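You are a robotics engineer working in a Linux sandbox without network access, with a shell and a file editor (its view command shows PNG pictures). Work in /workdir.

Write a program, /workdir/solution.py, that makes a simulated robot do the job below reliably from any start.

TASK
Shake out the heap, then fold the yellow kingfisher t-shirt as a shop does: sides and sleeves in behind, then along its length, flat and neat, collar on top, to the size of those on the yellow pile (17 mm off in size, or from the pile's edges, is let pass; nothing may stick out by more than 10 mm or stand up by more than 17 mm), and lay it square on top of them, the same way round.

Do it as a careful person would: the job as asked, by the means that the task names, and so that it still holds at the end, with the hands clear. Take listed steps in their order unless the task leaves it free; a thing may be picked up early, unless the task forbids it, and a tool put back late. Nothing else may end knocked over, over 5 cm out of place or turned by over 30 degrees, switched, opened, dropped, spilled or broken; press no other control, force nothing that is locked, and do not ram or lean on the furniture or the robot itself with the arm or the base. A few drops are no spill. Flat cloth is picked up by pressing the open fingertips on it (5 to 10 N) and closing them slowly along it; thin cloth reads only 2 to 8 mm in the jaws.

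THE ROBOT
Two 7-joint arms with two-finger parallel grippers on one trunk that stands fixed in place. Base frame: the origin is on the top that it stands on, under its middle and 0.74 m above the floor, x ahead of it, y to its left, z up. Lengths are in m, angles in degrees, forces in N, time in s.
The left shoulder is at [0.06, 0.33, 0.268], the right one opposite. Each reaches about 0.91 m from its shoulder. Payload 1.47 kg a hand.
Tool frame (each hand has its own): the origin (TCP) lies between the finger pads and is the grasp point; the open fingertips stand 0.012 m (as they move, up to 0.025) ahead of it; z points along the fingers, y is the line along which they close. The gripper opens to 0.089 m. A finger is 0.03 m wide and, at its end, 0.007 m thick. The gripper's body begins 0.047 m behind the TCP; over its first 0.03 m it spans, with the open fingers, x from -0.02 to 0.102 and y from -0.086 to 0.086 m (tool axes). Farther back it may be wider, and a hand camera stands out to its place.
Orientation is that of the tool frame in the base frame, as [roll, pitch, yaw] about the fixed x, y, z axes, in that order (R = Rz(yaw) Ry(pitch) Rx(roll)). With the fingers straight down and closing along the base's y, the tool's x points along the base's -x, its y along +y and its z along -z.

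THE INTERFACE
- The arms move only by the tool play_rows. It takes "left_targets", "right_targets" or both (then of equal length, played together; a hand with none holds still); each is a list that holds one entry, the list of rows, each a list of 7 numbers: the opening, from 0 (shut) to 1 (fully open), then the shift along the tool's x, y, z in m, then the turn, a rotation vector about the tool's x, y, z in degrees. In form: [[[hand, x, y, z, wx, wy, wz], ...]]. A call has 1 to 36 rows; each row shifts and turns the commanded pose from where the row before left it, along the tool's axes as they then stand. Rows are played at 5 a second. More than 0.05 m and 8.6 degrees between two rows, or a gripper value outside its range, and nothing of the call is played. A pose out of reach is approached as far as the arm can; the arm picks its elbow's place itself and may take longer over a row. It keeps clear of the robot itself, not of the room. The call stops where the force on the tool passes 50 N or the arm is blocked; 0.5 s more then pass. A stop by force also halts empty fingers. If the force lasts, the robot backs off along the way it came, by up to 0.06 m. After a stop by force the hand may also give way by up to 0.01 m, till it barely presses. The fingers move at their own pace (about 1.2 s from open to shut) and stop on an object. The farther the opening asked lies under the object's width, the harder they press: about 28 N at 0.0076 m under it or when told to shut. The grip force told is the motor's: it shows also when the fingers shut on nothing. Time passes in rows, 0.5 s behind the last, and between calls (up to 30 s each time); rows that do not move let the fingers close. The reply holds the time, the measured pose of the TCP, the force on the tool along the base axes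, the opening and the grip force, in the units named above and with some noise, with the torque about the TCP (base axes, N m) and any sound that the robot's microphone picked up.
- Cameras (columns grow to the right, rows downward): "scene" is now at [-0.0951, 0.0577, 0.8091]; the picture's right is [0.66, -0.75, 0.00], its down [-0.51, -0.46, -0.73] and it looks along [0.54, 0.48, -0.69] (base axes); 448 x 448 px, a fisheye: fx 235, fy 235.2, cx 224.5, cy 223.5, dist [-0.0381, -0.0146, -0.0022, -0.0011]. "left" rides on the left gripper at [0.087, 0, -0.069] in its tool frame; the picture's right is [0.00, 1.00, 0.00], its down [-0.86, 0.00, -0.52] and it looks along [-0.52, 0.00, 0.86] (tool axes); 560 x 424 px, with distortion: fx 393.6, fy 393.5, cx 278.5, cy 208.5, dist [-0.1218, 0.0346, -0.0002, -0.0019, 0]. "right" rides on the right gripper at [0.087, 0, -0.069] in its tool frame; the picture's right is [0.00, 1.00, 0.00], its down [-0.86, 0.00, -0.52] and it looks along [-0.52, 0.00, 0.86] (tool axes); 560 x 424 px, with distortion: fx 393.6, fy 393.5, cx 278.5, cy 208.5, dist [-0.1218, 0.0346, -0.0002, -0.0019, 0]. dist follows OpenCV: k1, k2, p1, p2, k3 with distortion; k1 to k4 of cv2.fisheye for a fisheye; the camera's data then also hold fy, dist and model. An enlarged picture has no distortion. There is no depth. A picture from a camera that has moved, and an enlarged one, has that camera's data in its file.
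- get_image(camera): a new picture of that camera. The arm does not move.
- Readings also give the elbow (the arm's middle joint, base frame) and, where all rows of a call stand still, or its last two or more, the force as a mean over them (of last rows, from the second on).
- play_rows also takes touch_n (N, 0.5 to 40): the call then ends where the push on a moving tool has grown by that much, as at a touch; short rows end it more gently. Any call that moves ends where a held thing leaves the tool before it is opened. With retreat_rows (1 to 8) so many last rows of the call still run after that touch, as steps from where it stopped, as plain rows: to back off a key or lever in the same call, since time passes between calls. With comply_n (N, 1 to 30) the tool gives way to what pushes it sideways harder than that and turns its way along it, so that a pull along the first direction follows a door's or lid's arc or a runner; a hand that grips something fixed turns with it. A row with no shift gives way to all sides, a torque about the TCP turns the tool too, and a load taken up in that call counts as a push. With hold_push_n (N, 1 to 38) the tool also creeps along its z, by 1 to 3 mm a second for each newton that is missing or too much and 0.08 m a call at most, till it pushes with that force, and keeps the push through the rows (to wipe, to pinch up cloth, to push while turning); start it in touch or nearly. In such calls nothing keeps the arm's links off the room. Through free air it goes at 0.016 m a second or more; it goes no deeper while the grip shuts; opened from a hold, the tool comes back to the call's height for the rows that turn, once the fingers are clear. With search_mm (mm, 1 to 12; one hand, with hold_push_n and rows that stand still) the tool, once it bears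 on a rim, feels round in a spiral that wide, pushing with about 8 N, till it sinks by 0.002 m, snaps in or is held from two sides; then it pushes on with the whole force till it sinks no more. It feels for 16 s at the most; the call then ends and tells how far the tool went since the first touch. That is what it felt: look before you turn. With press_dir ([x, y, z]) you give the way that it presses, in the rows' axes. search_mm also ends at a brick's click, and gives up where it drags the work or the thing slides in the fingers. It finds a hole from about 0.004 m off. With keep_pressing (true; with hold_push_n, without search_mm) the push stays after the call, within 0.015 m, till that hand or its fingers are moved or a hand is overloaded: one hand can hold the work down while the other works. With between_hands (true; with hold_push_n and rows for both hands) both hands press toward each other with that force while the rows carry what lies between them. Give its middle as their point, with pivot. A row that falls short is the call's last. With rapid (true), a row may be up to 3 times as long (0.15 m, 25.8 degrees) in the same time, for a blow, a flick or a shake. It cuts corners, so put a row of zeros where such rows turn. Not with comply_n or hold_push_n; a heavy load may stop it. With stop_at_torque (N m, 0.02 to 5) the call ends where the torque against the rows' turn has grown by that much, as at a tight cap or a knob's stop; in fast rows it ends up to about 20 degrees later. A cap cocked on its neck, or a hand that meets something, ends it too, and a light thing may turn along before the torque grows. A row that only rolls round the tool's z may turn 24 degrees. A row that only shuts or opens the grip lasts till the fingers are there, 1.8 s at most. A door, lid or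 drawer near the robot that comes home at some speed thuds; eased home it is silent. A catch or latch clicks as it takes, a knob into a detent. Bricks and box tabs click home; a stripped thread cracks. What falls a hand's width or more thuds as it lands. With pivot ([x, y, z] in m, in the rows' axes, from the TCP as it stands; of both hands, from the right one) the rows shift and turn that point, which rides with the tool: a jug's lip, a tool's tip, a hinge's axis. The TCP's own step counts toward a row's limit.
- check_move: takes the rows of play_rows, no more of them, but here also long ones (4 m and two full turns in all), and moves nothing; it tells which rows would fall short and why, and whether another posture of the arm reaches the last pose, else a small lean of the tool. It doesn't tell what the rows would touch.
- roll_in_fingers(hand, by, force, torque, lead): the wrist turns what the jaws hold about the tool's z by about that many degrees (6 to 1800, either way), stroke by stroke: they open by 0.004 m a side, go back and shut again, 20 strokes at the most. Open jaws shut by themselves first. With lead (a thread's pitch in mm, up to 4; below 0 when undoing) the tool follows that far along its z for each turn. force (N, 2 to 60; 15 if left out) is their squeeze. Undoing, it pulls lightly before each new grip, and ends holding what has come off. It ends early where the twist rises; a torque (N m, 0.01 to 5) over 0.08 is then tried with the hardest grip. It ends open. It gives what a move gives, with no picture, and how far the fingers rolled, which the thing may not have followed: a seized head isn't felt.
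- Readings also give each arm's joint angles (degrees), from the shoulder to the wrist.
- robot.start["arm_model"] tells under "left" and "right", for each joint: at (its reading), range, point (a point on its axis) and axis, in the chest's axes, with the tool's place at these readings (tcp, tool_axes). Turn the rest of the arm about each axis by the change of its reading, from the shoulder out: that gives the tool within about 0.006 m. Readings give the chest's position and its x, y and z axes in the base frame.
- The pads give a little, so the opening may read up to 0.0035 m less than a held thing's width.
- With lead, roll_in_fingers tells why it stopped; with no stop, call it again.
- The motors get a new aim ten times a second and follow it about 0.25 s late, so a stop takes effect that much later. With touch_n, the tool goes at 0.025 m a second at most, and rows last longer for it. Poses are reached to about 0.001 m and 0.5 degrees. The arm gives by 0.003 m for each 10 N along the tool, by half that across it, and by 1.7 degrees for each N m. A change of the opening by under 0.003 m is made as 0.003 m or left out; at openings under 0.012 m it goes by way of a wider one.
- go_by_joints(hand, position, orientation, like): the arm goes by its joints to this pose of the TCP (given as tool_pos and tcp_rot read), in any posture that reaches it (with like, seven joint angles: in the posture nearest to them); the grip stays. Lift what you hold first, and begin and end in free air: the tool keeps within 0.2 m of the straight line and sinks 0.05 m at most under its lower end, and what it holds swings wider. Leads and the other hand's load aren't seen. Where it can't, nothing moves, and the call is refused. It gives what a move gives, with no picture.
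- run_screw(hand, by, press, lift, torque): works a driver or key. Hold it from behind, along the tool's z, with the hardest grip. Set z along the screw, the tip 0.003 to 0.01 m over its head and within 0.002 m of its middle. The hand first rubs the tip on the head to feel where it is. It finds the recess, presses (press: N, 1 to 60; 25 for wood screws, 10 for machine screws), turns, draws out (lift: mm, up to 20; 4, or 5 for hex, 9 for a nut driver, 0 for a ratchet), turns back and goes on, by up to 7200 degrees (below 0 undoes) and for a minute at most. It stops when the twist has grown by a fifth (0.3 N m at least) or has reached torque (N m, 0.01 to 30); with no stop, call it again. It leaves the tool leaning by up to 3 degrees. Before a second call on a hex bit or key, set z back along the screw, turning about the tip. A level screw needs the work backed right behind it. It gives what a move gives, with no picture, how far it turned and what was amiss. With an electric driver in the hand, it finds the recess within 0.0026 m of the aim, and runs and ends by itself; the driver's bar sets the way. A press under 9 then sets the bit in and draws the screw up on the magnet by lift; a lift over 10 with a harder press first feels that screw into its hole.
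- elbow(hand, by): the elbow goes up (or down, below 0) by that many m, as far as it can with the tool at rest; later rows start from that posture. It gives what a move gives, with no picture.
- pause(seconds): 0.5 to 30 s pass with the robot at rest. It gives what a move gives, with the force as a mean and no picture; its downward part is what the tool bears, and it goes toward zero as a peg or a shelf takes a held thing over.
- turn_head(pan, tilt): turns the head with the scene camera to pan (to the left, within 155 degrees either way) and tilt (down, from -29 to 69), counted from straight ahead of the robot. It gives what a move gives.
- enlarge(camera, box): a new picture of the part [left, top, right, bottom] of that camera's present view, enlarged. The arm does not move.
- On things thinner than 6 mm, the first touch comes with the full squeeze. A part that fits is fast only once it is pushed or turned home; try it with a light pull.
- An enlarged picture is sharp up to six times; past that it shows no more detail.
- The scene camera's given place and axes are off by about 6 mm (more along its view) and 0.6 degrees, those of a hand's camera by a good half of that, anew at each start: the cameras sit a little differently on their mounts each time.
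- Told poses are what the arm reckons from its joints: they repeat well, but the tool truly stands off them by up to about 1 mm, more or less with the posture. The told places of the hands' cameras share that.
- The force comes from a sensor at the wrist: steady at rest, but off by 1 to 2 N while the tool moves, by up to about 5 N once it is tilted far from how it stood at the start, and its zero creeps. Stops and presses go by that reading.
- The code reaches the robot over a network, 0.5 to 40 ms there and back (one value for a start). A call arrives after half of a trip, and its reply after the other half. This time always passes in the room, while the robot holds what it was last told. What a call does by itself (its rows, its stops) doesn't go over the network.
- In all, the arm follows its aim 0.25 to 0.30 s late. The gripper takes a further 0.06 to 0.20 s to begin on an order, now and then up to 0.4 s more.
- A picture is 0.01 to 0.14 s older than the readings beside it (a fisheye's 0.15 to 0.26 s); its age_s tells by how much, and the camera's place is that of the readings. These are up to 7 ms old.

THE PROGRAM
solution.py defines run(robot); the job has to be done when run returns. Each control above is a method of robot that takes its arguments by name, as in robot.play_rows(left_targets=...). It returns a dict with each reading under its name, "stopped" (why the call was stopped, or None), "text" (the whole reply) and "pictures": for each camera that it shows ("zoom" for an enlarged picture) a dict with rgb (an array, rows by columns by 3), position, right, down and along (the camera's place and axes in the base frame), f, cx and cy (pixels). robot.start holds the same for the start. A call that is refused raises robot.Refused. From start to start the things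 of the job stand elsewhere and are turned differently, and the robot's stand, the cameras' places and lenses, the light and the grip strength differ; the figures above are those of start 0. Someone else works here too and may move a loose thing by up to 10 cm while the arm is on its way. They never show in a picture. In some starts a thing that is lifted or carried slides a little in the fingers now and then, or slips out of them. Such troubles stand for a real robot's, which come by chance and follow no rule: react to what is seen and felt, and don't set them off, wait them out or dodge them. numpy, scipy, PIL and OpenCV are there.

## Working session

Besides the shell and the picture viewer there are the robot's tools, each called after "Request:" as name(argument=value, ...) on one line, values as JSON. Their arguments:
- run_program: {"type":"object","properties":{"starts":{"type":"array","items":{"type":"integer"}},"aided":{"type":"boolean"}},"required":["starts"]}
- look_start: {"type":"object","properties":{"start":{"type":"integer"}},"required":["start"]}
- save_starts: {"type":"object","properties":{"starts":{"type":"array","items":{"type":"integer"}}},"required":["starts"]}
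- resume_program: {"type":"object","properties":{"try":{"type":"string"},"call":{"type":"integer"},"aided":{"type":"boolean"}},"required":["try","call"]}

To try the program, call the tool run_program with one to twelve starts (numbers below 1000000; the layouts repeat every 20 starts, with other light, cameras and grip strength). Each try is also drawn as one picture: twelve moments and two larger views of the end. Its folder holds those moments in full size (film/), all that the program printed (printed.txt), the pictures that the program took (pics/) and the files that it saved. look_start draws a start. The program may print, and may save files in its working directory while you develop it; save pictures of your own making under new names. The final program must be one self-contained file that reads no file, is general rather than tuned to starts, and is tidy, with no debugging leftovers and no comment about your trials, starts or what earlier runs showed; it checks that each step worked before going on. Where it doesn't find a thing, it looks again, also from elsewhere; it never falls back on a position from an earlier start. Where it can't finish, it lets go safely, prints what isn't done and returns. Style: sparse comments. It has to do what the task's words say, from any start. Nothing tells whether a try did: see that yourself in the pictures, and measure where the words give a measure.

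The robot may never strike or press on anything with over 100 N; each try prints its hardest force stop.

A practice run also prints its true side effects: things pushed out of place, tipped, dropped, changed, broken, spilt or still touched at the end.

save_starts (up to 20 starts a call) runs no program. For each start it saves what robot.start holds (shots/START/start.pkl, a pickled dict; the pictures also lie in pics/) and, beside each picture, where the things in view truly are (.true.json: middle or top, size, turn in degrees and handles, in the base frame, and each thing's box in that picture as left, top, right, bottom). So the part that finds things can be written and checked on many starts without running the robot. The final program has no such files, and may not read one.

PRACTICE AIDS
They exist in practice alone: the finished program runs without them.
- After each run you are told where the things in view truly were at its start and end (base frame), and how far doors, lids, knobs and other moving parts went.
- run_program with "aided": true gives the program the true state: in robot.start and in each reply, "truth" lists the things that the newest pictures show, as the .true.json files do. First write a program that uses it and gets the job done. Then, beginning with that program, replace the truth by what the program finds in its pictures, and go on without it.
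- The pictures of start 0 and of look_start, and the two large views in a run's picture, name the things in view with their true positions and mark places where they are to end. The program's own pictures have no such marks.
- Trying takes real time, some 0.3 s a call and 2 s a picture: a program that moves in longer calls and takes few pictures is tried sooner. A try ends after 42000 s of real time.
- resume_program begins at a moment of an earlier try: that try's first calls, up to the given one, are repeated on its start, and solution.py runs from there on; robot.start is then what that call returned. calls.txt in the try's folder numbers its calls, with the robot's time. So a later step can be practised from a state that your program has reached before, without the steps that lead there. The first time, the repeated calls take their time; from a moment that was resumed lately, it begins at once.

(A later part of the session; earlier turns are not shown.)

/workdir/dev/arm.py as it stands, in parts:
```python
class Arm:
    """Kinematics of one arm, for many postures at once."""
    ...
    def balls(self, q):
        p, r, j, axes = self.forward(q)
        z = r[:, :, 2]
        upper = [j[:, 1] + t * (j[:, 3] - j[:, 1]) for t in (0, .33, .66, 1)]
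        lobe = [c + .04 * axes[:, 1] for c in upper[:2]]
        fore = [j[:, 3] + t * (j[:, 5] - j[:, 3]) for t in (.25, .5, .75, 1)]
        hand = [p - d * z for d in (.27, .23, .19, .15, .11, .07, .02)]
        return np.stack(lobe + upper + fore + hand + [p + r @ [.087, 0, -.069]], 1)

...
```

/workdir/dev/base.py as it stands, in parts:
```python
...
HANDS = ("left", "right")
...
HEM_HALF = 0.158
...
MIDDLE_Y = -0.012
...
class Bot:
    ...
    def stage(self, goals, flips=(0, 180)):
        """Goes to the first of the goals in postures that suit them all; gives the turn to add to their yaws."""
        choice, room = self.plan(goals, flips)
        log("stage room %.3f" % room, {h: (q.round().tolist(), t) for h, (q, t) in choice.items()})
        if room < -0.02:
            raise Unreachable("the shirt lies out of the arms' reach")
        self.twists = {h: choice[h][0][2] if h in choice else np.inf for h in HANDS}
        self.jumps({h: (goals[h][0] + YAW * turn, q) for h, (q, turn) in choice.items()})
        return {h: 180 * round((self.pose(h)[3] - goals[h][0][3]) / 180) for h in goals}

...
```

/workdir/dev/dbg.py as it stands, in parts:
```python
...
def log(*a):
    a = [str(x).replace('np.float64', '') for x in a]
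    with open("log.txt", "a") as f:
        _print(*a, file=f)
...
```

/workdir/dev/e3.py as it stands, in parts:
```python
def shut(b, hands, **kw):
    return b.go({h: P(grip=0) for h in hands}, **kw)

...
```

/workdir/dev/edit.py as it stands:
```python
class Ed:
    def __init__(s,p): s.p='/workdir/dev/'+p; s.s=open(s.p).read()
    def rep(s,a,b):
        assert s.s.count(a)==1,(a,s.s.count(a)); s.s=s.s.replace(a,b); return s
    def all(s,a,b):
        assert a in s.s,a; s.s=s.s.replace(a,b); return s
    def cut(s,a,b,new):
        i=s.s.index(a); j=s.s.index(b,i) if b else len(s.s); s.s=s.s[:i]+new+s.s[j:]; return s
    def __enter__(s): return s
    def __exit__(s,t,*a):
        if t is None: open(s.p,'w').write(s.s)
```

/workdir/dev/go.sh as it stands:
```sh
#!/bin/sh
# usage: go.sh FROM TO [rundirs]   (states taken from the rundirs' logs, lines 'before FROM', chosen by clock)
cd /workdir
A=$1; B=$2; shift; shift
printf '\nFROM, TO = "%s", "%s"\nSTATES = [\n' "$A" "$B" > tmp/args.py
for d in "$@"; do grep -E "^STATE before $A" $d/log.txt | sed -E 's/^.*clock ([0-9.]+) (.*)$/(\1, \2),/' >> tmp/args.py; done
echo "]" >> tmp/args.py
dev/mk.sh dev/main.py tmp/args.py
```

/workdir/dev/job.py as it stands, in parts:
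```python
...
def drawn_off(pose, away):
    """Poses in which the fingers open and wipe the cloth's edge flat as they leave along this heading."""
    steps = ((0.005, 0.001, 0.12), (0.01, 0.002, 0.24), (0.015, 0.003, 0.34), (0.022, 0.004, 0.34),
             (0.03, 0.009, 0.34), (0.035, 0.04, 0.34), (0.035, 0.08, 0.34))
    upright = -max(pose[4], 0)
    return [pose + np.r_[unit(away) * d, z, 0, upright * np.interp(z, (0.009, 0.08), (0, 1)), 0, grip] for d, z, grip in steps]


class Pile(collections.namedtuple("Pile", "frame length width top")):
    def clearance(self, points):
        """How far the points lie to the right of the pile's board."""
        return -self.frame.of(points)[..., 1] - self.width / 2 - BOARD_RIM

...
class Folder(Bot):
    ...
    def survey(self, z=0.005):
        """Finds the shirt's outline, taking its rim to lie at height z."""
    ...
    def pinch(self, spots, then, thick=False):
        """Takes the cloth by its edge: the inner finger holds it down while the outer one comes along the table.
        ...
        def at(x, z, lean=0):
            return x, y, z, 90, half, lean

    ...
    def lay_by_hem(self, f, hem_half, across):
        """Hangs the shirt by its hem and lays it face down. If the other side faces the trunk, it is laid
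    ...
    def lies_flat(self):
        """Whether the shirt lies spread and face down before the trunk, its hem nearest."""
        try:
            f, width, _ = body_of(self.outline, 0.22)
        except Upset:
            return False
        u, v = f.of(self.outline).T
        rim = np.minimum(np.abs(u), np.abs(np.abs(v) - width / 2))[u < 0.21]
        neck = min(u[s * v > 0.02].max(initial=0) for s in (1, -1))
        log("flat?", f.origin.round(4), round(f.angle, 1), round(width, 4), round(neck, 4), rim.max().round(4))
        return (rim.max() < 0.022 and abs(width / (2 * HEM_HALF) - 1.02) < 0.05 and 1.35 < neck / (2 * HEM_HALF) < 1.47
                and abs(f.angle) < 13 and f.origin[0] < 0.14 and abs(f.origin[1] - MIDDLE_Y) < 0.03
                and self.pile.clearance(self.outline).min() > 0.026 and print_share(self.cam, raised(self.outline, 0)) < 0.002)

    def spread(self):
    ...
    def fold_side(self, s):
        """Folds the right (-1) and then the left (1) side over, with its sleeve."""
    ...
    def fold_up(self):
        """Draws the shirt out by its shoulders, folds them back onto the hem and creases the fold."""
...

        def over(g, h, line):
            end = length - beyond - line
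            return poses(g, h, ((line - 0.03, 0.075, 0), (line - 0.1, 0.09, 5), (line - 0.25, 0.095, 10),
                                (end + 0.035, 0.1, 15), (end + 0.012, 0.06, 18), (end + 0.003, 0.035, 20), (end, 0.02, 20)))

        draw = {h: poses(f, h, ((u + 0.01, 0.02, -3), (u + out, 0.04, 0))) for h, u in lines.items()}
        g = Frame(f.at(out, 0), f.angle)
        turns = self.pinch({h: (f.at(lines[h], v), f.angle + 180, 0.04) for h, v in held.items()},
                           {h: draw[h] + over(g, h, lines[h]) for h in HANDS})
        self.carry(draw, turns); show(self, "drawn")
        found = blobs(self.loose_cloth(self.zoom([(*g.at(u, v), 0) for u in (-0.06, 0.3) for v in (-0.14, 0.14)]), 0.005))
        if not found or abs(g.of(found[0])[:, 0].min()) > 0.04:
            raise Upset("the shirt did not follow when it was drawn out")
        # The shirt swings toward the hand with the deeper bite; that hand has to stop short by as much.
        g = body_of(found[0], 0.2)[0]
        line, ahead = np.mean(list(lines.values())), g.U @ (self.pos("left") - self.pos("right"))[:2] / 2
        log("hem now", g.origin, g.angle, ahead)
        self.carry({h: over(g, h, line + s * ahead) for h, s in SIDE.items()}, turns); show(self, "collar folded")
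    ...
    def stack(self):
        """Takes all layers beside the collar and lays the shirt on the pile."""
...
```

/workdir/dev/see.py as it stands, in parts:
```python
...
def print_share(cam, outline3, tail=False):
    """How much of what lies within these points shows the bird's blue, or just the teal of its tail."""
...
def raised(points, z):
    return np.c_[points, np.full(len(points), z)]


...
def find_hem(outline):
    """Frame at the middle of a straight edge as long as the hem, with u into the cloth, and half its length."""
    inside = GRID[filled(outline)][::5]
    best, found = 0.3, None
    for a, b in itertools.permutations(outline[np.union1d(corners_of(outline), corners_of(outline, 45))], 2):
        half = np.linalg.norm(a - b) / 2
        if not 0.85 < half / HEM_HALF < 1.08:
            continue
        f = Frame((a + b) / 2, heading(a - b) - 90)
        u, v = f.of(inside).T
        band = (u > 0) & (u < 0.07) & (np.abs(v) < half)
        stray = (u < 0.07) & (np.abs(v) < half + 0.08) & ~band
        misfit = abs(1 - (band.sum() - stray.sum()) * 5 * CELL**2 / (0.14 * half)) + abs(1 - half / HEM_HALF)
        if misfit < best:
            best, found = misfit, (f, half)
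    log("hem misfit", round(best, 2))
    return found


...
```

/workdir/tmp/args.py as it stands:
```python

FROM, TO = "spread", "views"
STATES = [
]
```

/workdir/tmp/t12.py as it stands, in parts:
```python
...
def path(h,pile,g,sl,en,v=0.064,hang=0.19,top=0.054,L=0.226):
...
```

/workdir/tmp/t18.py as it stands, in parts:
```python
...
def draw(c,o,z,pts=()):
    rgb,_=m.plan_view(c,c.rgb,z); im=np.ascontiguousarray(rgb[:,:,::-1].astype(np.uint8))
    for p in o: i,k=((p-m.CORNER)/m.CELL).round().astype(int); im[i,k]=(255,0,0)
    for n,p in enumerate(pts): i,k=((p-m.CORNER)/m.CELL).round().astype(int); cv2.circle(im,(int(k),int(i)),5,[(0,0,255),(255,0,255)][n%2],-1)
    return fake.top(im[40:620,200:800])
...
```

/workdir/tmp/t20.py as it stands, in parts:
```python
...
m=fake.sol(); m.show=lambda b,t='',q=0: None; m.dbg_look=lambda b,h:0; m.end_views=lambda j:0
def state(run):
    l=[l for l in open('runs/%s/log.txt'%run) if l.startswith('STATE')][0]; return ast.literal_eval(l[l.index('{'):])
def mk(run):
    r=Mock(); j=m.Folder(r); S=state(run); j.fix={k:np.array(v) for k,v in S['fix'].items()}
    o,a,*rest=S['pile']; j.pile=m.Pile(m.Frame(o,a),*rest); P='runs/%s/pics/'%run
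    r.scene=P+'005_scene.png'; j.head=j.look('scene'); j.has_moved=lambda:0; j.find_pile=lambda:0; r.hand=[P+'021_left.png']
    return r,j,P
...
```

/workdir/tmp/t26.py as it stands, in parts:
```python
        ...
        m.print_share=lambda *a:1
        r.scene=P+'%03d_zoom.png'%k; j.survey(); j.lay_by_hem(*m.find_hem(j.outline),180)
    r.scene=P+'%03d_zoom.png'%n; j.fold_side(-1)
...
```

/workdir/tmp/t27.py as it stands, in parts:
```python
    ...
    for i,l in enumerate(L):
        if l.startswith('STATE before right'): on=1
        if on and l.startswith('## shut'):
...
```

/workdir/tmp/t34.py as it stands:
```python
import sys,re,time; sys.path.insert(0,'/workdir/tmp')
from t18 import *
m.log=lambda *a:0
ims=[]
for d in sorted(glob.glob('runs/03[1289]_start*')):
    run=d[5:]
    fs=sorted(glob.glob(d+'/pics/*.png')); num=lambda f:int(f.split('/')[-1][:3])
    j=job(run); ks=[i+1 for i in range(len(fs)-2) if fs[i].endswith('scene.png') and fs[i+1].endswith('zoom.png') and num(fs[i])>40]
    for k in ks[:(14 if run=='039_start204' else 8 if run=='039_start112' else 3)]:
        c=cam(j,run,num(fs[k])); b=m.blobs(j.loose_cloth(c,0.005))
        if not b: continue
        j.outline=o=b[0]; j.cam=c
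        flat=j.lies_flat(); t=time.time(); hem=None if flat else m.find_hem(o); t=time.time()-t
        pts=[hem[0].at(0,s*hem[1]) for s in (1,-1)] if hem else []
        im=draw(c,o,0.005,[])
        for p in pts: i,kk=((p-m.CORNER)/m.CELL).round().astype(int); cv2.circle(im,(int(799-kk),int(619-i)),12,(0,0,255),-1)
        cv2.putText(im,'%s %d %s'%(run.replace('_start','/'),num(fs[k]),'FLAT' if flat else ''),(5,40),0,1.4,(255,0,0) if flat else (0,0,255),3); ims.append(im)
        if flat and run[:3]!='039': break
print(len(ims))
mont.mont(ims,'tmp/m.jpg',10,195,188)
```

View /workdir/tmp/m.jpg

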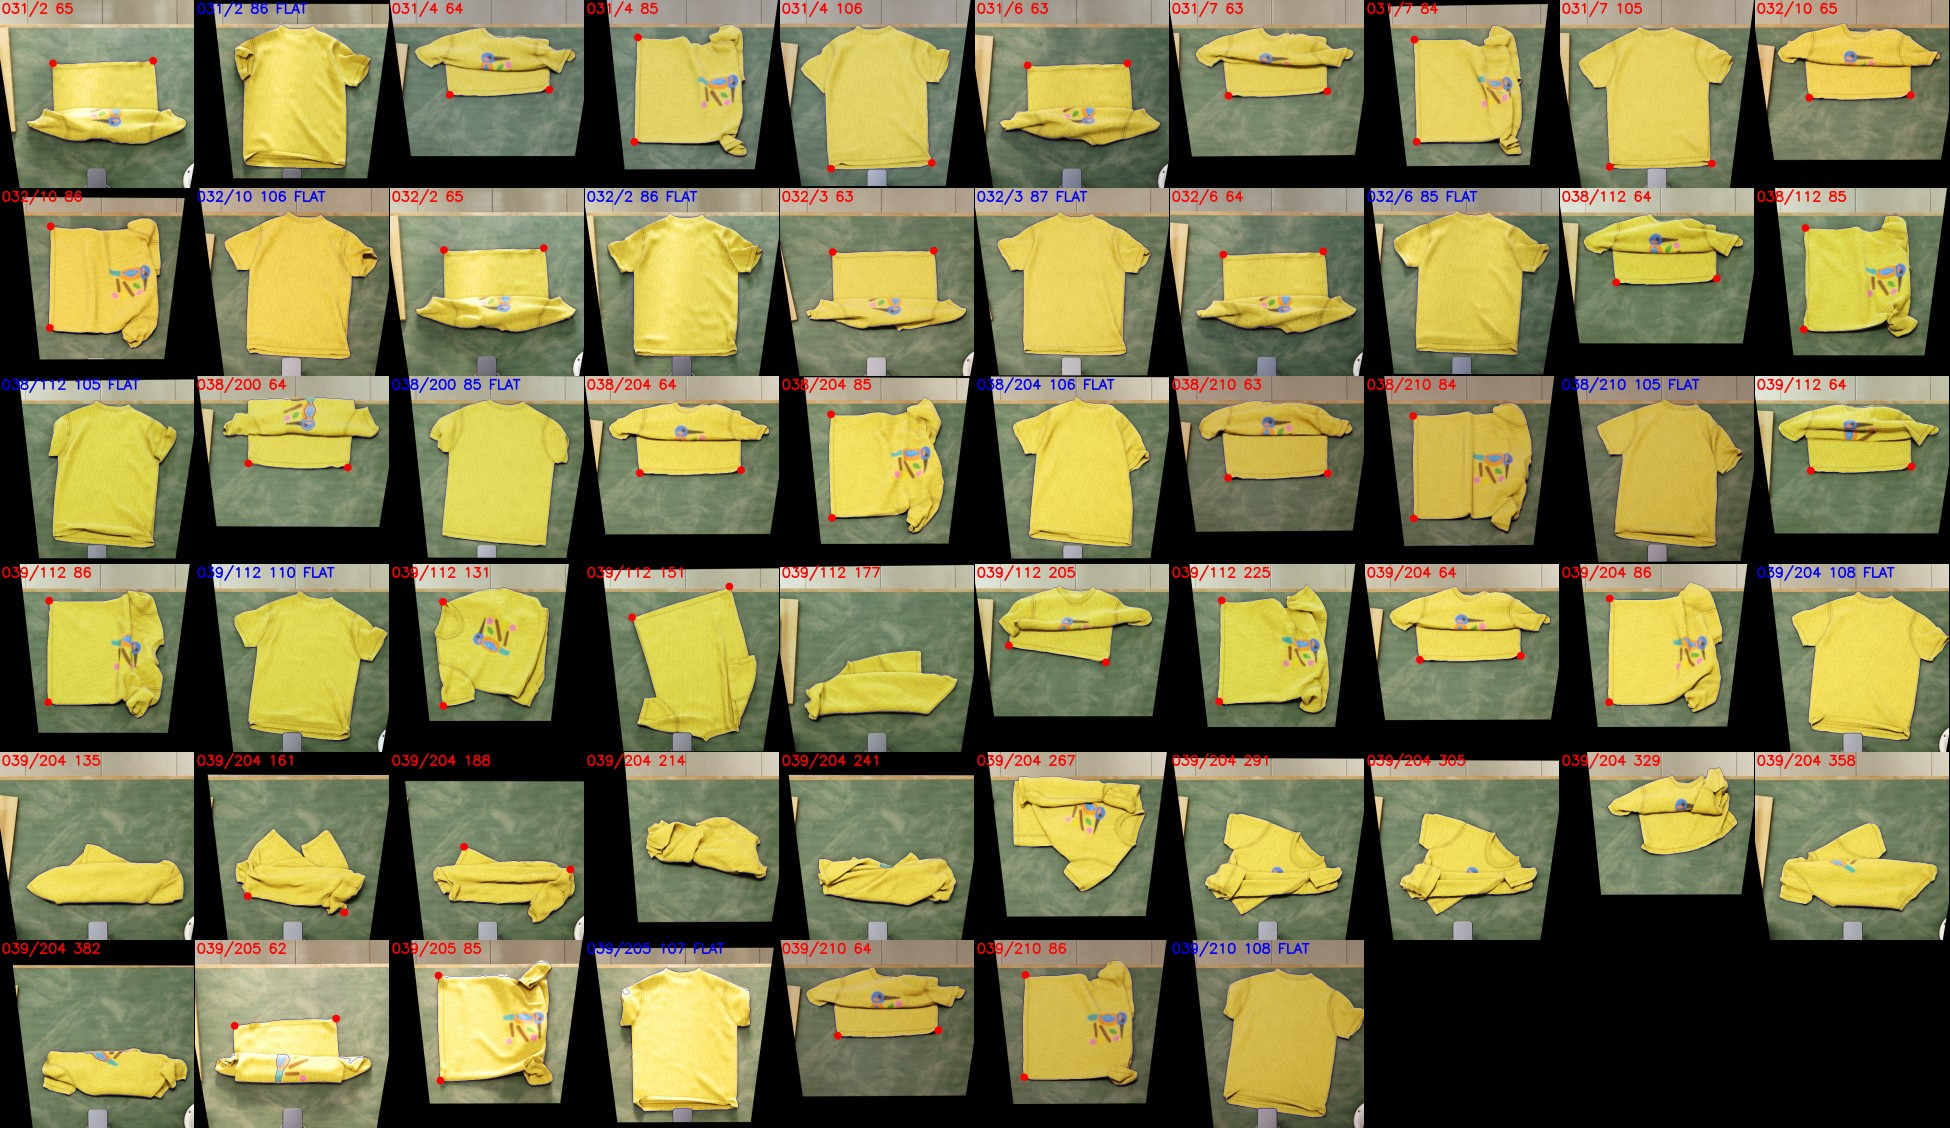

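```bash
cd /workdir && sed -e 's/^m.log=lambda \*a:0/m.log=lambda *a:print("   ",*a)/' -e 's/^        flat=j.lies_flat()/        print(run,num(fs[k]),end=""); flat=j.lies_flat()/' tmp/t34.py > tmp/t35.py && python3 tmp/t35.py | tr '\n' ' ' | sed -E 's/ (03[0-9]_)/\n\1/g' | sed -E 's/ +/ /g' | cut -c1-120
```

```text
031_start2 65 flat? [ 0.1808 -0.045 ] 7.7 0.3783 0.2487 0.0618 hem misfit 0.07
031_start2 86 flat? [ 0.1019 -0.0069] -0.7 0.3206 0.4398 0.0093
031_start4 64 flat? [ 0.4044 -0.2283] 86.8 0.2202 0.3557 0.046 hem misfit 0.2
031_start4 85 flat? [ 0.1772 -0.0118] -3.4 0.3284 0.3299 0.024 hem misfit 0.07
031_start4 106 flat? [ 0.0988 -0.0052] 2.0 0.3149 0.4429 0.0084 hem misfit 0.17
031_start6 63 flat? [ 0.1894 -0.0512] 10.6 0.3516 0.2328 0.0848 hem misfit 0.07
031_start7 63 flat? [ 0.3897 -0.1999] 79.7 0.2532 0.4062 0.0549 hem misfit 0.17
031_start7 84 flat? [ 0.1798 -0.0223] 1.2 0.3275 0.3207 0.0395 hem misfit 0.04
031_start7 105 flat? [ 0.1005 -0.0094] 1.9 0.3156 0.4372 0.0075 hem misfit 0.14
032_start10 65 flat? [ 0.3537 -0.1282] 53.9 0.344 0.2763 0.1106 hem misfit 0.14
032_start10 86 flat? [ 0.166 -0.0184] -1.4 0.3375 0.3331 0.0389 hem misfit 0.09
032_start10 106 flat? [ 0.0983 -0.0117] -2.9 0.3141 0.4421 0.0118
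032_start2 65 flat? [ 0.1864 -0.036 ] 3.8 0.3847 0.2458 0.0594 hem misfit 0.07
032_start2 86 flat? [ 0.1003 -0.0079] -1.4 0.3214 0.4389 0.0094
032_start3 63 flat? [ 0.1912 -0.0277] 2.1 0.382 0.2342 0.0539 hem misfit 0.06
032_start3 87 flat? [ 0.1038 -0.0017] -1.4 0.3105 0.4385 0.0107
032_start6 64 flat? [ 0.1867 -0.0458] 8.2 0.3589 0.2327 0.0757 hem misfit 0.07
032_start6 85 flat? [ 0.1097 -0.0114] -3.6 0.3201 0.4378 0.0059
038_start112 64 flat? [ 0.3916 -0.1996] 80.0 0.2523 0.4053 0.0559 hem misfit 0.16
038_start112 85 flat? [ 0.1824 -0.0197] 0.9 0.3266 0.3161 0.0264 hem misfit 0.06
038_start112 105 flat? [ 0.0989 -0.0141] -4.8 0.3143 0.4396 0.0088
038_start200 64 flat? [0.3914 0.1284] -71.2 0.2797 0.3528 0.1399 hem misfit 0.15
038_start200 85 flat? [ 0.1067 -0.0196] -5.8 0.3253 0.4401 0.0062
038_start204 64 flat? [ 0.3581 -0.1258] 53.5 0.3727 0.2612 0.1278 hem misfit 0.15
038_start204 85 flat? [ 0.1826 -0.0339] 3.3 0.3483 0.3279 0.0511 hem misfit 0.11
038_start204 106 flat? [ 0.1024 -0.0262] -1.9 0.3123 0.4362 0.0118
038_start210 63 flat? [ 0.3073 -0.0876] 30.5 0.3402 0.2618 0.0694 hem misfit 0.15
038_start210 84 flat? [ 0.178 -0.0111] -5.7 0.3482 0.3323 0.0252 hem misfit 0.04
038_start210 105 flat? [ 0.103 -0.0211] -4.2 0.308 0.4363 0.0105
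039_start112 64 flat? [ 0.4113 -0.2084] 86.8 0.2383 0.3458 0.0575 hem misfit 0.17
039_start112 86 flat? [ 0.1844 -0.0252] 2.4 0.3488 0.3286 0.0447 hem misfit 0.08
039_start112 110 flat? [ 0.0887 -0.0143] -8.2 0.3165 0.4416 0.0122
039_start112 131 flat? [ 0.1999 -0.0155] 0.7 0.3288 0.3404 0.0337 hem misfit 0.24
039_start112 151 flat? [ 0.095 -0.0124] -14.5 0.3156 0.4503 0.037 hem misfit 0.03
039_start112 177 flat? [0.2203 0.1828] -83.0 0.1982 0.3448 0.0559 hem misfit 0.3
039_start112 205 flat? [0.3794 0.1418] -64.1 0.2659 0.2964 0.0622 hem misfit 0.14
039_start112 225 flat? [ 0.1902 -0.0231] 1.2 0.3374 0.3233 0.032 hem misfit 0.09
039_start204 64 flat? [ 0.3609 -0.125 ] 53.7 0.3675 0.2631 0.1217 hem misfit 0.15
039_start204 86 flat? [ 0.1844 -0.0226] 1.1 0.343 0.3336 0.0295 hem misfit 0.08
039_start204 108 flat? [ 0.0899 -0.0174] -7.4 0.3228 0.4418 0.0139
039_start204 135 flat? [ 0.1697 -0.1451] 68.0 0.3018 0.2449 0.111 hem misfit 0.3
039_start204 161 flat? [ 0.157 -0.0903] 38.9 0.3061 0.2667 0.1188 hem misfit 0.23
039_start204 188 flat? [ 0.2043 -0.2608] 85.6 0.1943 0.4155 0.0418 hem misfit 0.28
039_start204 214 flat? [ 0.3188 -0.2325] 83.5 0.1677 0.3432 0.0358 hem misfit 0.3
039_start204 241 flat? [0.1975 0.1315] -81.3 0.2056 0.3578 0.0647 hem misfit 0.3
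039_start204 267 flat? [ 0.2591 -0.1249] 31.2 0.2928 0.3172 0.0643 hem misfit 0.3
039_start204 291 flat? [ 0.1638 -0.0336] 17.2 0.3136 0.2566 0.0766 hem misfit 0.3
039_start204 305 flat? [ 0.1628 -0.0345] 17.8 0.3133 0.2583 0.0752 hem misfit 0.3
039_start204 329 flat? [ 0.3269 -0.1283] 29.1 0.3173 0.2355 0.1177 hem misfit 0.3
039_start204 358 flat? [ 0.1433 -0.0506] 32.5 0.4062 0.2308 0.0916 hem misfit 0.3
039_start204 382 flat? [0.163 0.0526] -67.0 0.2956 0.2309 0.1041 hem misfit 0.3
039_start205 62 flat? [ 0.18 -0.0098] 13.3 0.3672 0.1935 0.1833 hem misfit 0.1
039_start205 85 flat? [ 0.1937 -0.0151] -0.6 0.3322 0.316 0.0232 hem misfit 0.1
039_start205 107 flat? [ 0.0937 -0.0099] 0.4 0.3249 0.441 0.0163
039_start210 64 flat? [ 0.3711 -0.1497] 63.9 0.361 0.2768 0.1145 hem misfit 0.16
039_start210 86 flat? [ 0.1904 -0.017 ] -0.2 0.3389 0.3235 0.0179 hem misfit 0.1
039_start210 108 flat? [ 0.0908 -0.0183] -9.1 0.3231 0.4393 0.0123 57 
```

```bash
cd /workdir && python3 - <<'E'
import sys; sys.path.insert(0,'dev')
from edit import Ed
with Ed('see.py') as e:
    e.rep("best, found = 0.3, None","best, found = 0.26, None")
with Ed('job.py') as e:
    e.rep('''        return (rim.max() < 0.022 and abs(width / (2 * HEM_HALF) - 1.02) < 0.05 and 1.35 < neck / (2 * HEM_HALF) < 1.47
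                and abs(f.angle) < 13 and f.origin[0] < 0.14 and abs(f.origin[1] - MIDDLE_Y) < 0.03
                and self.pile.clearance(self.outline).min() > 0.026 and print_share(self.cam, raised(self.outline, 0)) < 0.002)
''','''        shaped = (rim.max() < 0.028 and abs(width / (2 * HEM_HALF) - 1.02) < 0.05 and 1.35 < neck / (2 * HEM_HALF) < 1.47
                  and np.abs(v[u > neck - 0.008]).max() < 0.12)
        placed = (abs(f.angle) < 13 and f.origin[0] < 0.14 and abs(f.origin[1] - MIDDLE_Y) < 0.03
                  and self.pile.clearance(self.outline).min() > 0.026)
        return shaped and placed and print_share(self.cam, raised(self.outline, 0)) < 0.002
''')
E
dev/go.sh spread views; python3 tmp/t35.py | grep -c . ; python3 tmp/t35.py | grep -v misfit | tr '\n' ' ' | sed -E 's/ (03[0-9]_)/\n\1/g' | wc -l;  python3 tmp/t35.py | grep -c misfit
cat > tmp/t36.py <<'E'
import sys; sys.path.insert(0,'/workdir/tmp')
from t20 import *
L=[]
def lg(*a):
    s=' '.join(str(x) for x in a).replace('np.float64','')
    if s.startswith(('stage room','ELBOW')): print('  ',s[:170])
m.log=lg
for run,hem1,hem2,n,h,st,dr,pk in (('039_start210',64,86,129,149,169,179,203),('039_start205',62,85,116,137,159,169,193),('039_start112',64,86,252,271,290,300,322)):
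    r,j,P=mk(run); print('==',run)
    for k,sh,ac in ((hem1,0,75),(hem2,1,180)):
        m.print_share=lambda *a,**k:sh
        r.scene=P+'%03d_zoom.png'%k; j.survey(); print('hem',k); j.lay_by_hem(*m.find_hem(j.outline),ac)
    print('right'); r.scene=P+'%03d_zoom.png'%n; j.fold_side(-1)
    print('left'); r.scene=P+'%03d_zoom.png'%h; j.fold_side(1)
    print('up'); r.scene=P+'%03d_zoom.png'%st; z=j.zoom; cnt=[0]
    def zoom(p):
        cnt[0]+=1
        if cnt[0]==2: r.scene=P+'%03d_zoom.png'%dr
        c=z(p)
        if cnt[0]==2: r.scene=P+'%03d_zoom.png'%pk
        return c
    j.zoom=zoom; j.fold_up(); j.zoom=z
    print('stack')
    try: j.stack()
    except m.Upset as e: print('UPSET',e)
E
ls runs/039_start210/pics | grep -E "^(1[6-9]|20).*png" | tr '\n' ' '; ls runs/039_start205/pics | grep -E "^(1[5-9]).*png" | tr '\n' ' '
```

```text
102
56
44
168_scene.png 169_zoom.png 173_zoom.png 175_left.png 176_right.png 180_zoom.png 182_left.png 183_right.png 189_scene.png 190_zoom.png 198_left.png 200_left.png 202_scene.png 203_zoom.png 205_left.png 158_scene.png 159_zoom.png 163_zoom.png 165_left.png 166_right.png 170_zoom.png 172_left.png 173_right.png 179_scene.png 180_zoom.png 188_left.png 190_left.png 192_scene.png 193_zoom.png 195_left.png 
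```

```bash
cd /workdir && sed -i 's/129,149,169,179,203/129,149,169,180,203/; s/116,137,159,169,193/116,137,159,170,193/' tmp/t36.py && timeout 550 python3 tmp/t36.py 2>&1 | tail -70; for s in 210; do grep "^stage room" runs/039_start$s/log.txt | tail -n +9 | head -22 | cut -c1-170; done
```

```text
== 039_start210
hem 64
   stage room 0.011 {'left': ([14.0, -21.0, 25.0, 149.0, 11.0, 50.0, -56.0], (-180.0)), 'right': ([29.0, -24.0, 0.0, 154.0, -0.0, 50.0, -65.0], (180.0))}
hem 86
   stage room -0.002 {'left': ([28.0, -41.0, 25.0, 162.0, 19.0, 57.0, 36.0], (-180.0)), 'right': ([31.0, 41.0, 25.0, 75.0, -17.0, 68.0, 58.0], (0.0))}
right
   stage room 0.024 {'left': ([0.0, 23.0, 75.0, 121.0, -27.0, 56.0, 106.0], (0.0)), 'right': ([57.0, -37.0, -50.0, 152.0, -33.0, 58.0, 71.0], (0.0))}
   ! right t=56.4 [ 0.379 -0.133  0.07 ] elbow 0.079 miss 0.004 [111.  -6. -80. 148. -11.  33.  49.]
   ! right t=56.4 [ 0.407 -0.115  0.07 ] elbow 0.072 miss 0.039 [101.  10. -68. 142.  17.  34.  28.]
left
   stage room 0.013 {'left': ([28.0, -0.0, 0.0, 131.0, 0.0, 49.0, 10.0], (0.0)), 'right': ([0.0, 23.0, 75.0, 121.0, -27.0, 56.0, 101.0], (0.0))}
up
   stage room 0.009 {'left': ([-9.0, 33.0, 50.0, 98.0, -28.0, 62.0, 131.0], (0.0)), 'right': ([-8.0, 7.0, 25.0, 123.0, -4.0, 51.0, 118.0], (0.0))}
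   ! right t=103.2 [ 0.215 -0.083  0.043] elbow 0.027 miss 0.000 [ 10. -23.  67. 168.   3.  20. 174.]
   ! right t=106.9 [ 0.211 -0.082  0.044] elbow 0.026 miss 0.000 [ 11. -23.  67. 169.   4.  21. 175.]
   ! right t=106.9 [ 0.206 -0.081  0.045] elbow 0.025 miss 0.000 [ 13. -24.  66. 169.   5.  21. 175.]
   ! right t=106.9 [ 0.201 -0.08   0.046] elbow 0.024 miss 0.000 [ 15. -24.  66. 168.   6.  22. 175.]
   ! right t=106.9 [ 0.194 -0.079  0.047] elbow 0.023 miss 0.000 [ 16. -25.  66. 168.   7.  23. 176.]
   ! right t=106.9 [ 0.186 -0.077  0.052] elbow 0.021 miss 0.000 [ 20. -26.  64. 168.   8.  26. 176.]
   stage room 0.061 {'right': ([38.0, 4.0, 0.0, 126.0, -0.0, 50.0, 51.0], (0.0))}
stack
   stage room 0.100 {'left': ([41.0, -22.0, 0.0, 120.0, 16.0, 70.0, -52.0], (0.0))}
   stage room -0.003 {'left': ([76.0, -30.0, -25.0, 156.0, -15.0, 53.0, 124.0], (180.0)), 'right': ([53.0, -37.0, 0.0, 163.0, -0.0, 54.0, -43.0], (0.0))}
UPSET the fingers did not catch all layers
== 039_start205
hem 62
   stage room 0.023 {'left': ([3.0, -22.0, 25.0, 151.0, 12.0, 50.0, -67.0], (-180.0)), 'right': ([33.0, -12.0, 0.0, 143.0, -0.0, 49.0, -61.0], (180.00000000000003))}
hem 85
   stage room -0.002 {'left': ([28.0, -41.0, 25.0, 162.0, 19.0, 57.0, 38.0], (-180.0)), 'right': ([48.0, 39.0, 0.0, 74.0, 0.0, 67.0, 47.0], (0.0))}
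right
   stage room 0.021 {'left': ([0.0, 23.0, 75.0, 121.0, -27.0, 56.0, 99.0], (0.0)), 'right': ([44.0, -12.0, -25.0, 142.0, -7.0, 49.0, 17.0], (0.0))}
left
   stage room 0.013 {'left': ([47.0, -11.0, -25.0, 141.0, -6.0, 49.0, 21.0], (0.0)), 'right': ([0.0, 23.0, 75.0, 121.0, -27.0, 56.0, 89.0], (0.0))}
up
   stage room 0.018 {'left': ([-20.0, 23.0, 50.0, 110.0, -21.0, 57.0, 131.0], (0.0)), 'right': ([-22.0, 21.0, 50.0, 112.0, -19.0, 56.0, 126.0], (0.0))}
   stage room 0.070 {'right': ([42.0, 11.0, 0.0, 117.0, -0.0, 52.0, 46.0], (0.0))}
stack
   stage room 0.100 {'left': ([35.0, -26.0, 0.0, 122.0, 17.0, 73.0, -58.0], (0.0))}
   stage room 0.005 {'left': ([76.0, -37.0, -25.0, 160.0, -18.0, 55.0, 134.0], (180.0)), 'right': ([29.0, -38.0, 25.0, 161.0, 18.0, 56.0, -66.0], (0.0))}
UPSET the fingers did not catch all layers
== 039_start112
hem 64
   stage room 0.012 {'left': ([13.0, -21.0, 25.0, 150.0, 11.0, 50.0, -58.0], (-180.0)), 'right': ([30.0, -24.0, 0.0, 154.0, -0.0, 50.0, -63.0], (180.00000000000003))}
   ! right t=11.9 [0.202 0.05  0.09 ] elbow 0.047 miss 0.003 [-36. -14. 106. 136.  17.  46.  57.]
hem 86
   stage room -0.003 {'left': ([28.0, -41.0, 25.0, 162.0, 19.0, 57.0, 37.0], (-180.0)), 'right': ([31.0, 41.0, 25.0, 75.0, -17.0, 68.0, 58.0], (0.0))}
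right
   stage room 0.019 {'left': ([0.0, 23.0, 75.0, 121.0, -27.0, 56.0, 106.0], (0.0)), 'right': ([35.0, -22.0, -25.0, 151.0, -12.0, 50.0, 54.0], (0.0))}
left
   stage room 0.012 {'left': ([46.0, -9.0, -25.0, 140.0, -5.0, 49.0, 49.0], (0.0)), 'right': ([0.0, 23.0, 75.0, 121.0, -27.0, 56.0, 97.0], (0.0))}
up
   stage room 0.014 {'left': ([-12.0, 31.0, 50.0, 101.0, -27.0, 61.0, 132.0], (0.0)), 'right': ([-29.0, 9.0, 50.0, 124.0, -8.0, 51.0, 121.0], (0.0))}
   stage room 0.065 {'right': ([42.0, 7.0, 0.0, 121.0, -0.0, 51.0, 50.0], (0.0))}
stack
   stage room 0.100 {'left': ([38.0, -27.0, 0.0, 123.0, 16.0, 72.0, -55.0], (0.0))}
   stage room 0.004 {'left': ([76.0, -39.0, -25.0, 161.0, -19.0, 56.0, 131.0], (180.0)), 'right': ([54.0, -34.0, 0.0, 161.0, -0.0, 53.0, -45.0], (0.0))}
UPSET the fingers did not catch all layers
stage room 0.011 {'left': ([14.0, -21.0, 25.0, 149.0, 11.0, 50.0, -56.0], (-180.0)), 'right': ([29.0, -24.0, 0.0, 154.0, -0.0, 50.0, -65.0], (180.0))}
stage room -0.002 {'left': ([28.0, -41.0, 25.0, 162.0, 19.0, 57.0, 36.0], (-180.0)), 'right': ([31.0, 41.0, 25.0, 75.0, -17.0, 68.0, 58.0], (0.0))}
stage room 0.026 {'left': ([31.0, 6.0, 0.0, 124.0, -0.0, 50.0, 47.0], (0.0)), 'right': ([16.0, -13.0, 0.0, 145.0, -0.0, 48.0, 50.0], (0.0))}
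stage room 0.026 {'left': ([0.0, 23.0, 75.0, 121.0, -27.0, 56.0, 106.0], (0.0)), 'right': ([5.0, -24.0, 0.0, 154.0, -0.0, 50.0, 44.0], (0.0))}
stage room 0.026 {'left': ([0.0, 23.0, 75.0, 121.0, -27.0, 56.0, 106.0], (0.0)), 'right': ([30.0, -26.0, -25.0, 154.0, -14.0, 51.0, 56.0], (0.0))}
stage room 0.012 {'left': ([28.0, -0.0, 0.0, 131.0, -0.0, 49.0, 10.0], (0.0)), 'right': ([0.0, 23.0, 75.0, 121.0, -27.0, 56.0, 101.0], (0.0))}
stage room 0.011 {'left': ([-9.0, 33.0, 50.0, 98.0, -28.0, 62.0, 131.0], (0.0)), 'right': ([-32.0, 9.0, 50.0, 123.0, -9.0, 51.0, 122.0], (0.0))}
stage room 0.061 {'right': ([38.0, 4.0, 0.0, 126.0, -0.0, 50.0, 51.0], (0.0))}
stage room 0.090 {'left': ([-37.0, -25.0, 0.0, 117.0, 16.0, 100.0, -126.0], (0.0))}
stage room 0.051 {'left': ([-17.0, -36.0, 0.0, 126.0, 19.0, 96.0, -106.0], (0.0))}
stage room 0.100 {'left': ([42.0, -23.0, 0.0, 120.0, 16.0, 70.0, -52.0], (0.0))}
stage room 0.006 {'left': ([103.0, -41.0, -50.0, 154.0, -36.0, 61.0, 141.0], (180.0)), 'right': ([28.0, -41.0, 25.0, 162.0, 19.0, 57.0, -59.0], (0.0))}
stage room 0.090 {'left': ([-37.0, -26.0, 0.0, 117.0, 16.0, 100.0, -126.0], (0.0))}
stage room 0.041 {'left': ([82.0, 47.0, -25.0, 103.0, -24.0, 107.0, 151.0], (0.0))}
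stage room 0.041 {'left': ([-11.0, -32.0, 0.0, 148.0, 0.0, 64.0, -16.0], (0.0))}
stage room 0.024 {'left': ([-53.0, -34.0, 25.0, 147.0, 12.0, 69.0, -43.0], (0.0))}
stage room 0.031 {'left': ([74.0, -75.0, -50.0, 149.0, -39.0, 104.0, 47.0], (0.0))}
stage room 0.018 {'left': ([-57.0, -38.0, 25.0, 149.0, 6.0, 79.0, -45.0], (0.0))}
stage room 0.090 {'left': ([-37.0, -26.0, 0.0, 117.0, 16.0, 100.0, -126.0], (0.0))}
stage room 0.041 {'left': ([82.0, 47.0, -25.0, 103.0, -24.0, 107.0, 151.0], (0.0))}
stage room 0.090 {'left': ([-37.0, -26.0, 0.0, 117.0, 16.0, 100.0, -126.0], (0.0))}
```

```bash
cd /workdir && cat > tmp/t37.py <<'E'
import sys; sys.path.insert(0,'/workdir/tmp')
from t20 import *
r,j,P=mk('039_start210')
def gaps(ql,qr):
    a=j.arms['left'].balls(np.array([ql],float))[0]; b=j.arms['right'].balls(np.array([qr],float))[0]
    g=np.linalg.norm(a[:,None]-b,axis=2)-m.Arm.RADII[:,None]-m.Arm.RADII
    for k in np.argsort(g.ravel())[:6]: i,l=np.unravel_index(k,g.shape); print('  L',i,'R',l,g[i,l].round(3))
gaps([30.7, 33.1, 59.0, 114.5, -34.0, 55.2, 123.0],[5.4, -15.7, -1.2, 160.5, 3.6, 33.2, 40.5])
import re
for run in ('038_start204','039_start210','039_start112','038_start112','038_start200','039_start205','038_start210'):
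    L=open('runs/%s/log.txt'%run).read()
    k=L.index('STATE before right')
    if run=='038_start204':
        q=re.search(r'left_joint angles: (\[.*?\])(?:.|\n)*?right_joint angles: (\[.*?\])',L[k:]); print(run,'blocked',q.group(1),q.group(2)); gaps(eval(q.group(1)),eval(q.group(2))); print(re.search(r'STOPPED.*\n.*\n.*',L[k:]).group(0)); continue
    q=re.search(r'## shut.*\n +l .*(\[.*\])\n +r .*(\[.*\])',L[k:]); print(run,q.group(1),q.group(2)); gaps(eval(q.group(1)),eval(q.group(2)))
E
python3 tmp/t37.py
```

```text
  L 12 R 0 0.004
  L 13 R 0 0.008
  L 11 R 0 0.014
  L 10 R 1 0.017
  L 14 R 0 0.022
  L 11 R 1 0.025
038_start204 blocked [24.3, 30.9, 60.9, 115.4, -32.3, 55.4, 124.7] [-5.3, -3.6, 22.5, 143.3, 5.1, 39.8, 8.3]
  L 10 R 1 0.027
  L 13 R 0 0.03
  L 11 R 1 0.031
  L 12 R 0 0.032
  L 14 R 0 0.04
  L 11 R 0 0.043
STOPPED clock: 164.6
left_tool_pos: [0.15, -0.1634, 0.1056]
left_tcp_rot: [-177.7, 0.0, 22.6]
039_start210 [37.3, 38.7, 51.6, 117.1, -41.0, 47.6, 128.8] [35.2, -1.2, -28.5, 160.1, 5.0, 18.5, 41.2]
  L 11 R 0 0.015
  L 10 R 0 0.016
  L 12 R 0 0.025
  L 10 R 1 0.033
  L 11 R 2 0.038
  L 10 R 2 0.038
039_start112 [34.6, 39.5, 52.1, 116.6, -42.1, 47.9, 127.8] [12.0, 1.9, -0.2, 156.3, 7.3, 19.7, 38.9]
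  L 11 R 0 0.013
  L 10 R 0 0.014
  L 12 R 0 0.023
  L 10 R 1 0.026
  L 13 R 0 0.043
  L 11 R 2 0.044
038_start112 [35.7, 38.4, 51.2, 117.2, -41.0, 47.7, 123.9] [16.7, 4.8, 0.4, 151.4, 7.3, 22.6, 7.9]
  L 11 R 0 0.014
  L 10 R 0 0.015
  L 10 R 1 0.023
  L 12 R 0 0.025
  L 10 R 3 0.043
  L 11 R 2 0.044
038_start200 [36.0, 39.5, 50.8, 115.5, -41.2, 47.9, 128.4] [13.4, 4.8, 0.5, 151.3, 8.3, 22.9, 4.8]
  L 11 R 0 0.01
  L 10 R 0 0.011
  L 10 R 1 0.02
  L 12 R 0 0.02
  L 10 R 3 0.04
  L 11 R 2 0.04
039_start205 [33.6, 37.6, 51.8, 118.8, -41.4, 46.7, 119.9] [43.0, 8.4, -21.5, 147.0, 14.1, 24.6, 1.9]
  L 10 R 1 0.037
  L 11 R 0 0.041
  L 10 R 0 0.042
  L 10 R 3 0.043
  L 12 R 0 0.05
  L 11 R 2 0.054
038_start210 [35.7, 39.0, 51.0, 116.3, -41.0, 47.6, 128.3] [15.1, -2.7, 0.0, 161.8, 6.2, 18.4, 43.4]
  L 11 R 0 0.012
  L 10 R 0 0.014
  L 12 R 0 0.023
  L 10 R 1 0.03
  L 13 R 0 0.043
  L 11 R 2 0.043
```

```bash
cd /workdir && python3 - <<'E'
import sys; sys.path.insert(0,'dev')
from edit import Ed
with Ed('arm.py') as e:
    e.rep("c + .04 * axes[:, 1]","c + .03 * axes[:, 1]")
with Ed('job.py') as e:
    e.rep('''        turns = self.pinch({h: (f.at(lines[h], v), f.angle + 180, 0.04) for h, v in held.items()},
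                           {h: draw[h] + over(g, h, lines[h]) for h in HANDS})
''','''        back = {h: over(g, h, lines[h]) for h in HANDS}
        turns = self.pinch({h: (f.at(lines[h], v), f.angle + 180, 0.04) for h, v in held.items()},
                           {h: draw[h] + back[h] + drawn_off(back[h][-1], f.angle + 180)[3:4] for h in HANDS})
''')
E
dev/go.sh spread views; timeout 550 python3 tmp/t36.py 2>&1 | grep -v "room 0.100\|room 0.0[67]"
```

```text
== 039_start210
hem 64
   stage room 0.011 {'left': ([14.0, -21.0, 25.0, 149.0, 11.0, 50.0, -56.0], (-180.0)), 'right': ([29.0, -24.0, 0.0, 154.0, -0.0, 50.0, -65.0], (180.0))}
hem 86
   stage room -0.002 {'left': ([28.0, -41.0, 25.0, 162.0, 19.0, 57.0, 36.0], (-180.0)), 'right': ([31.0, 41.0, 25.0, 75.0, -17.0, 68.0, 58.0], (0.0))}
right
   stage room 0.024 {'left': ([0.0, 23.0, 75.0, 121.0, -27.0, 56.0, 106.0], (0.0)), 'right': ([57.0, -37.0, -50.0, 152.0, -33.0, 58.0, 71.0], (0.0))}
   ! right t=56.4 [ 0.379 -0.133  0.07 ] elbow 0.079 miss 0.004 [111.  -6. -80. 148. -11.  33.  49.]
   ! right t=56.4 [ 0.407 -0.115  0.07 ] elbow 0.072 miss 0.039 [101.  10. -68. 142.  17.  34.  28.]
left
   stage room 0.013 {'left': ([28.0, -0.0, 0.0, 131.0, 0.0, 49.0, 10.0], (0.0)), 'right': ([0.0, 23.0, 75.0, 121.0, -27.0, 56.0, 101.0], (0.0))}
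up
   stage room 0.008 {'left': ([-9.0, 33.0, 50.0, 98.0, -28.0, 62.0, 131.0], (0.0)), 'right': ([-8.0, 7.0, 25.0, 123.0, -4.0, 51.0, 118.0], (0.0))}
   ! right t=103.2 [ 0.215 -0.083  0.043] elbow 0.027 miss 0.000 [ 10. -23.  67. 168.   3.  20. 174.]
   ! right t=106.9 [ 0.211 -0.082  0.044] elbow 0.026 miss 0.000 [ 11. -23.  67. 169.   4.  21. 175.]
   ! right t=106.9 [ 0.206 -0.081  0.045] elbow 0.025 miss 0.000 [ 13. -24.  66. 169.   5.  21. 175.]
   ! right t=106.9 [ 0.201 -0.08   0.046] elbow 0.024 miss 0.000 [ 15. -24.  66. 168.   6.  22. 175.]
   ! right t=106.9 [ 0.194 -0.079  0.047] elbow 0.023 miss 0.000 [ 16. -25.  66. 168.   7.  23. 176.]
   ! right t=106.9 [ 0.186 -0.077  0.052] elbow 0.021 miss 0.000 [ 20. -26.  64. 168.   8.  26. 176.]
stack
   stage room -0.001 {'left': ([76.0, -30.0, -25.0, 156.0, -15.0, 53.0, 124.0], (180.0)), 'right': ([53.0, -37.0, 0.0, 163.0, -0.0, 54.0, -43.0], (0.0))}
UPSET the fingers did not catch all layers
== 039_start205
hem 62
   stage room 0.023 {'left': ([3.0, -22.0, 25.0, 151.0, 12.0, 50.0, -67.0], (-180.0)), 'right': ([33.0, -12.0, 0.0, 143.0, -0.0, 49.0, -61.0], (180.00000000000003))}
hem 85
   stage room -0.002 {'left': ([28.0, -41.0, 25.0, 162.0, 19.0, 57.0, 38.0], (-180.0)), 'right': ([48.0, 39.0, 0.0, 74.0, 0.0, 67.0, 47.0], (0.0))}
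right
   stage room 0.021 {'left': ([0.0, 23.0, 75.0, 121.0, -27.0, 56.0, 99.0], (0.0)), 'right': ([44.0, -12.0, -25.0, 142.0, -7.0, 49.0, 17.0], (0.0))}
left
   stage room 0.013 {'left': ([47.0, -11.0, -25.0, 141.0, -6.0, 49.0, 21.0], (0.0)), 'right': ([0.0, 23.0, 75.0, 121.0, -27.0, 56.0, 89.0], (0.0))}
up
   stage room 0.015 {'left': ([-20.0, 23.0, 50.0, 110.0, -21.0, 57.0, 131.0], (0.0)), 'right': ([-22.0, 21.0, 50.0, 112.0, -19.0, 56.0, 126.0], (0.0))}
stack
   stage room 0.005 {'left': ([76.0, -37.0, -25.0, 160.0, -18.0, 55.0, 134.0], (180.0)), 'right': ([29.0, -38.0, 25.0, 161.0, 18.0, 56.0, -66.0], (0.0))}
UPSET the fingers did not catch all layers
== 039_start112
hem 64
   stage room 0.012 {'left': ([13.0, -21.0, 25.0, 150.0, 11.0, 50.0, -58.0], (-180.0)), 'right': ([30.0, -24.0, 0.0, 154.0, -0.0, 50.0, -63.0], (180.00000000000003))}
   ! right t=11.9 [0.202 0.05  0.09 ] elbow 0.047 miss 0.003 [-36. -14. 106. 136.  17.  46.  57.]
hem 86
   stage room -0.003 {'left': ([28.0, -41.0, 25.0, 162.0, 19.0, 57.0, 37.0], (-180.0)), 'right': ([31.0, 41.0, 25.0, 75.0, -17.0, 68.0, 58.0], (0.0))}
right
   stage room 0.022 {'left': ([0.0, 23.0, 75.0, 121.0, -27.0, 56.0, 106.0], (0.0)), 'right': ([35.0, -22.0, -25.0, 151.0, -12.0, 50.0, 54.0], (0.0))}
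left
   stage room 0.012 {'left': ([46.0, -9.0, -25.0, 140.0, -5.0, 49.0, 49.0], (0.0)), 'right': ([0.0, 23.0, 75.0, 121.0, -27.0, 56.0, 97.0], (0.0))}
up
   stage room 0.012 {'left': ([-12.0, 31.0, 50.0, 101.0, -27.0, 61.0, 132.0], (0.0)), 'right': ([-29.0, 9.0, 50.0, 124.0, -8.0, 51.0, 121.0], (0.0))}
stack
   stage room 0.004 {'left': ([76.0, -39.0, -25.0, 161.0, -19.0, 56.0, 131.0], (180.0)), 'right': ([54.0, -34.0, 0.0, 161.0, -0.0, 53.0, -45.0], (0.0))}
UPSET the fingers did not catch all layers
```

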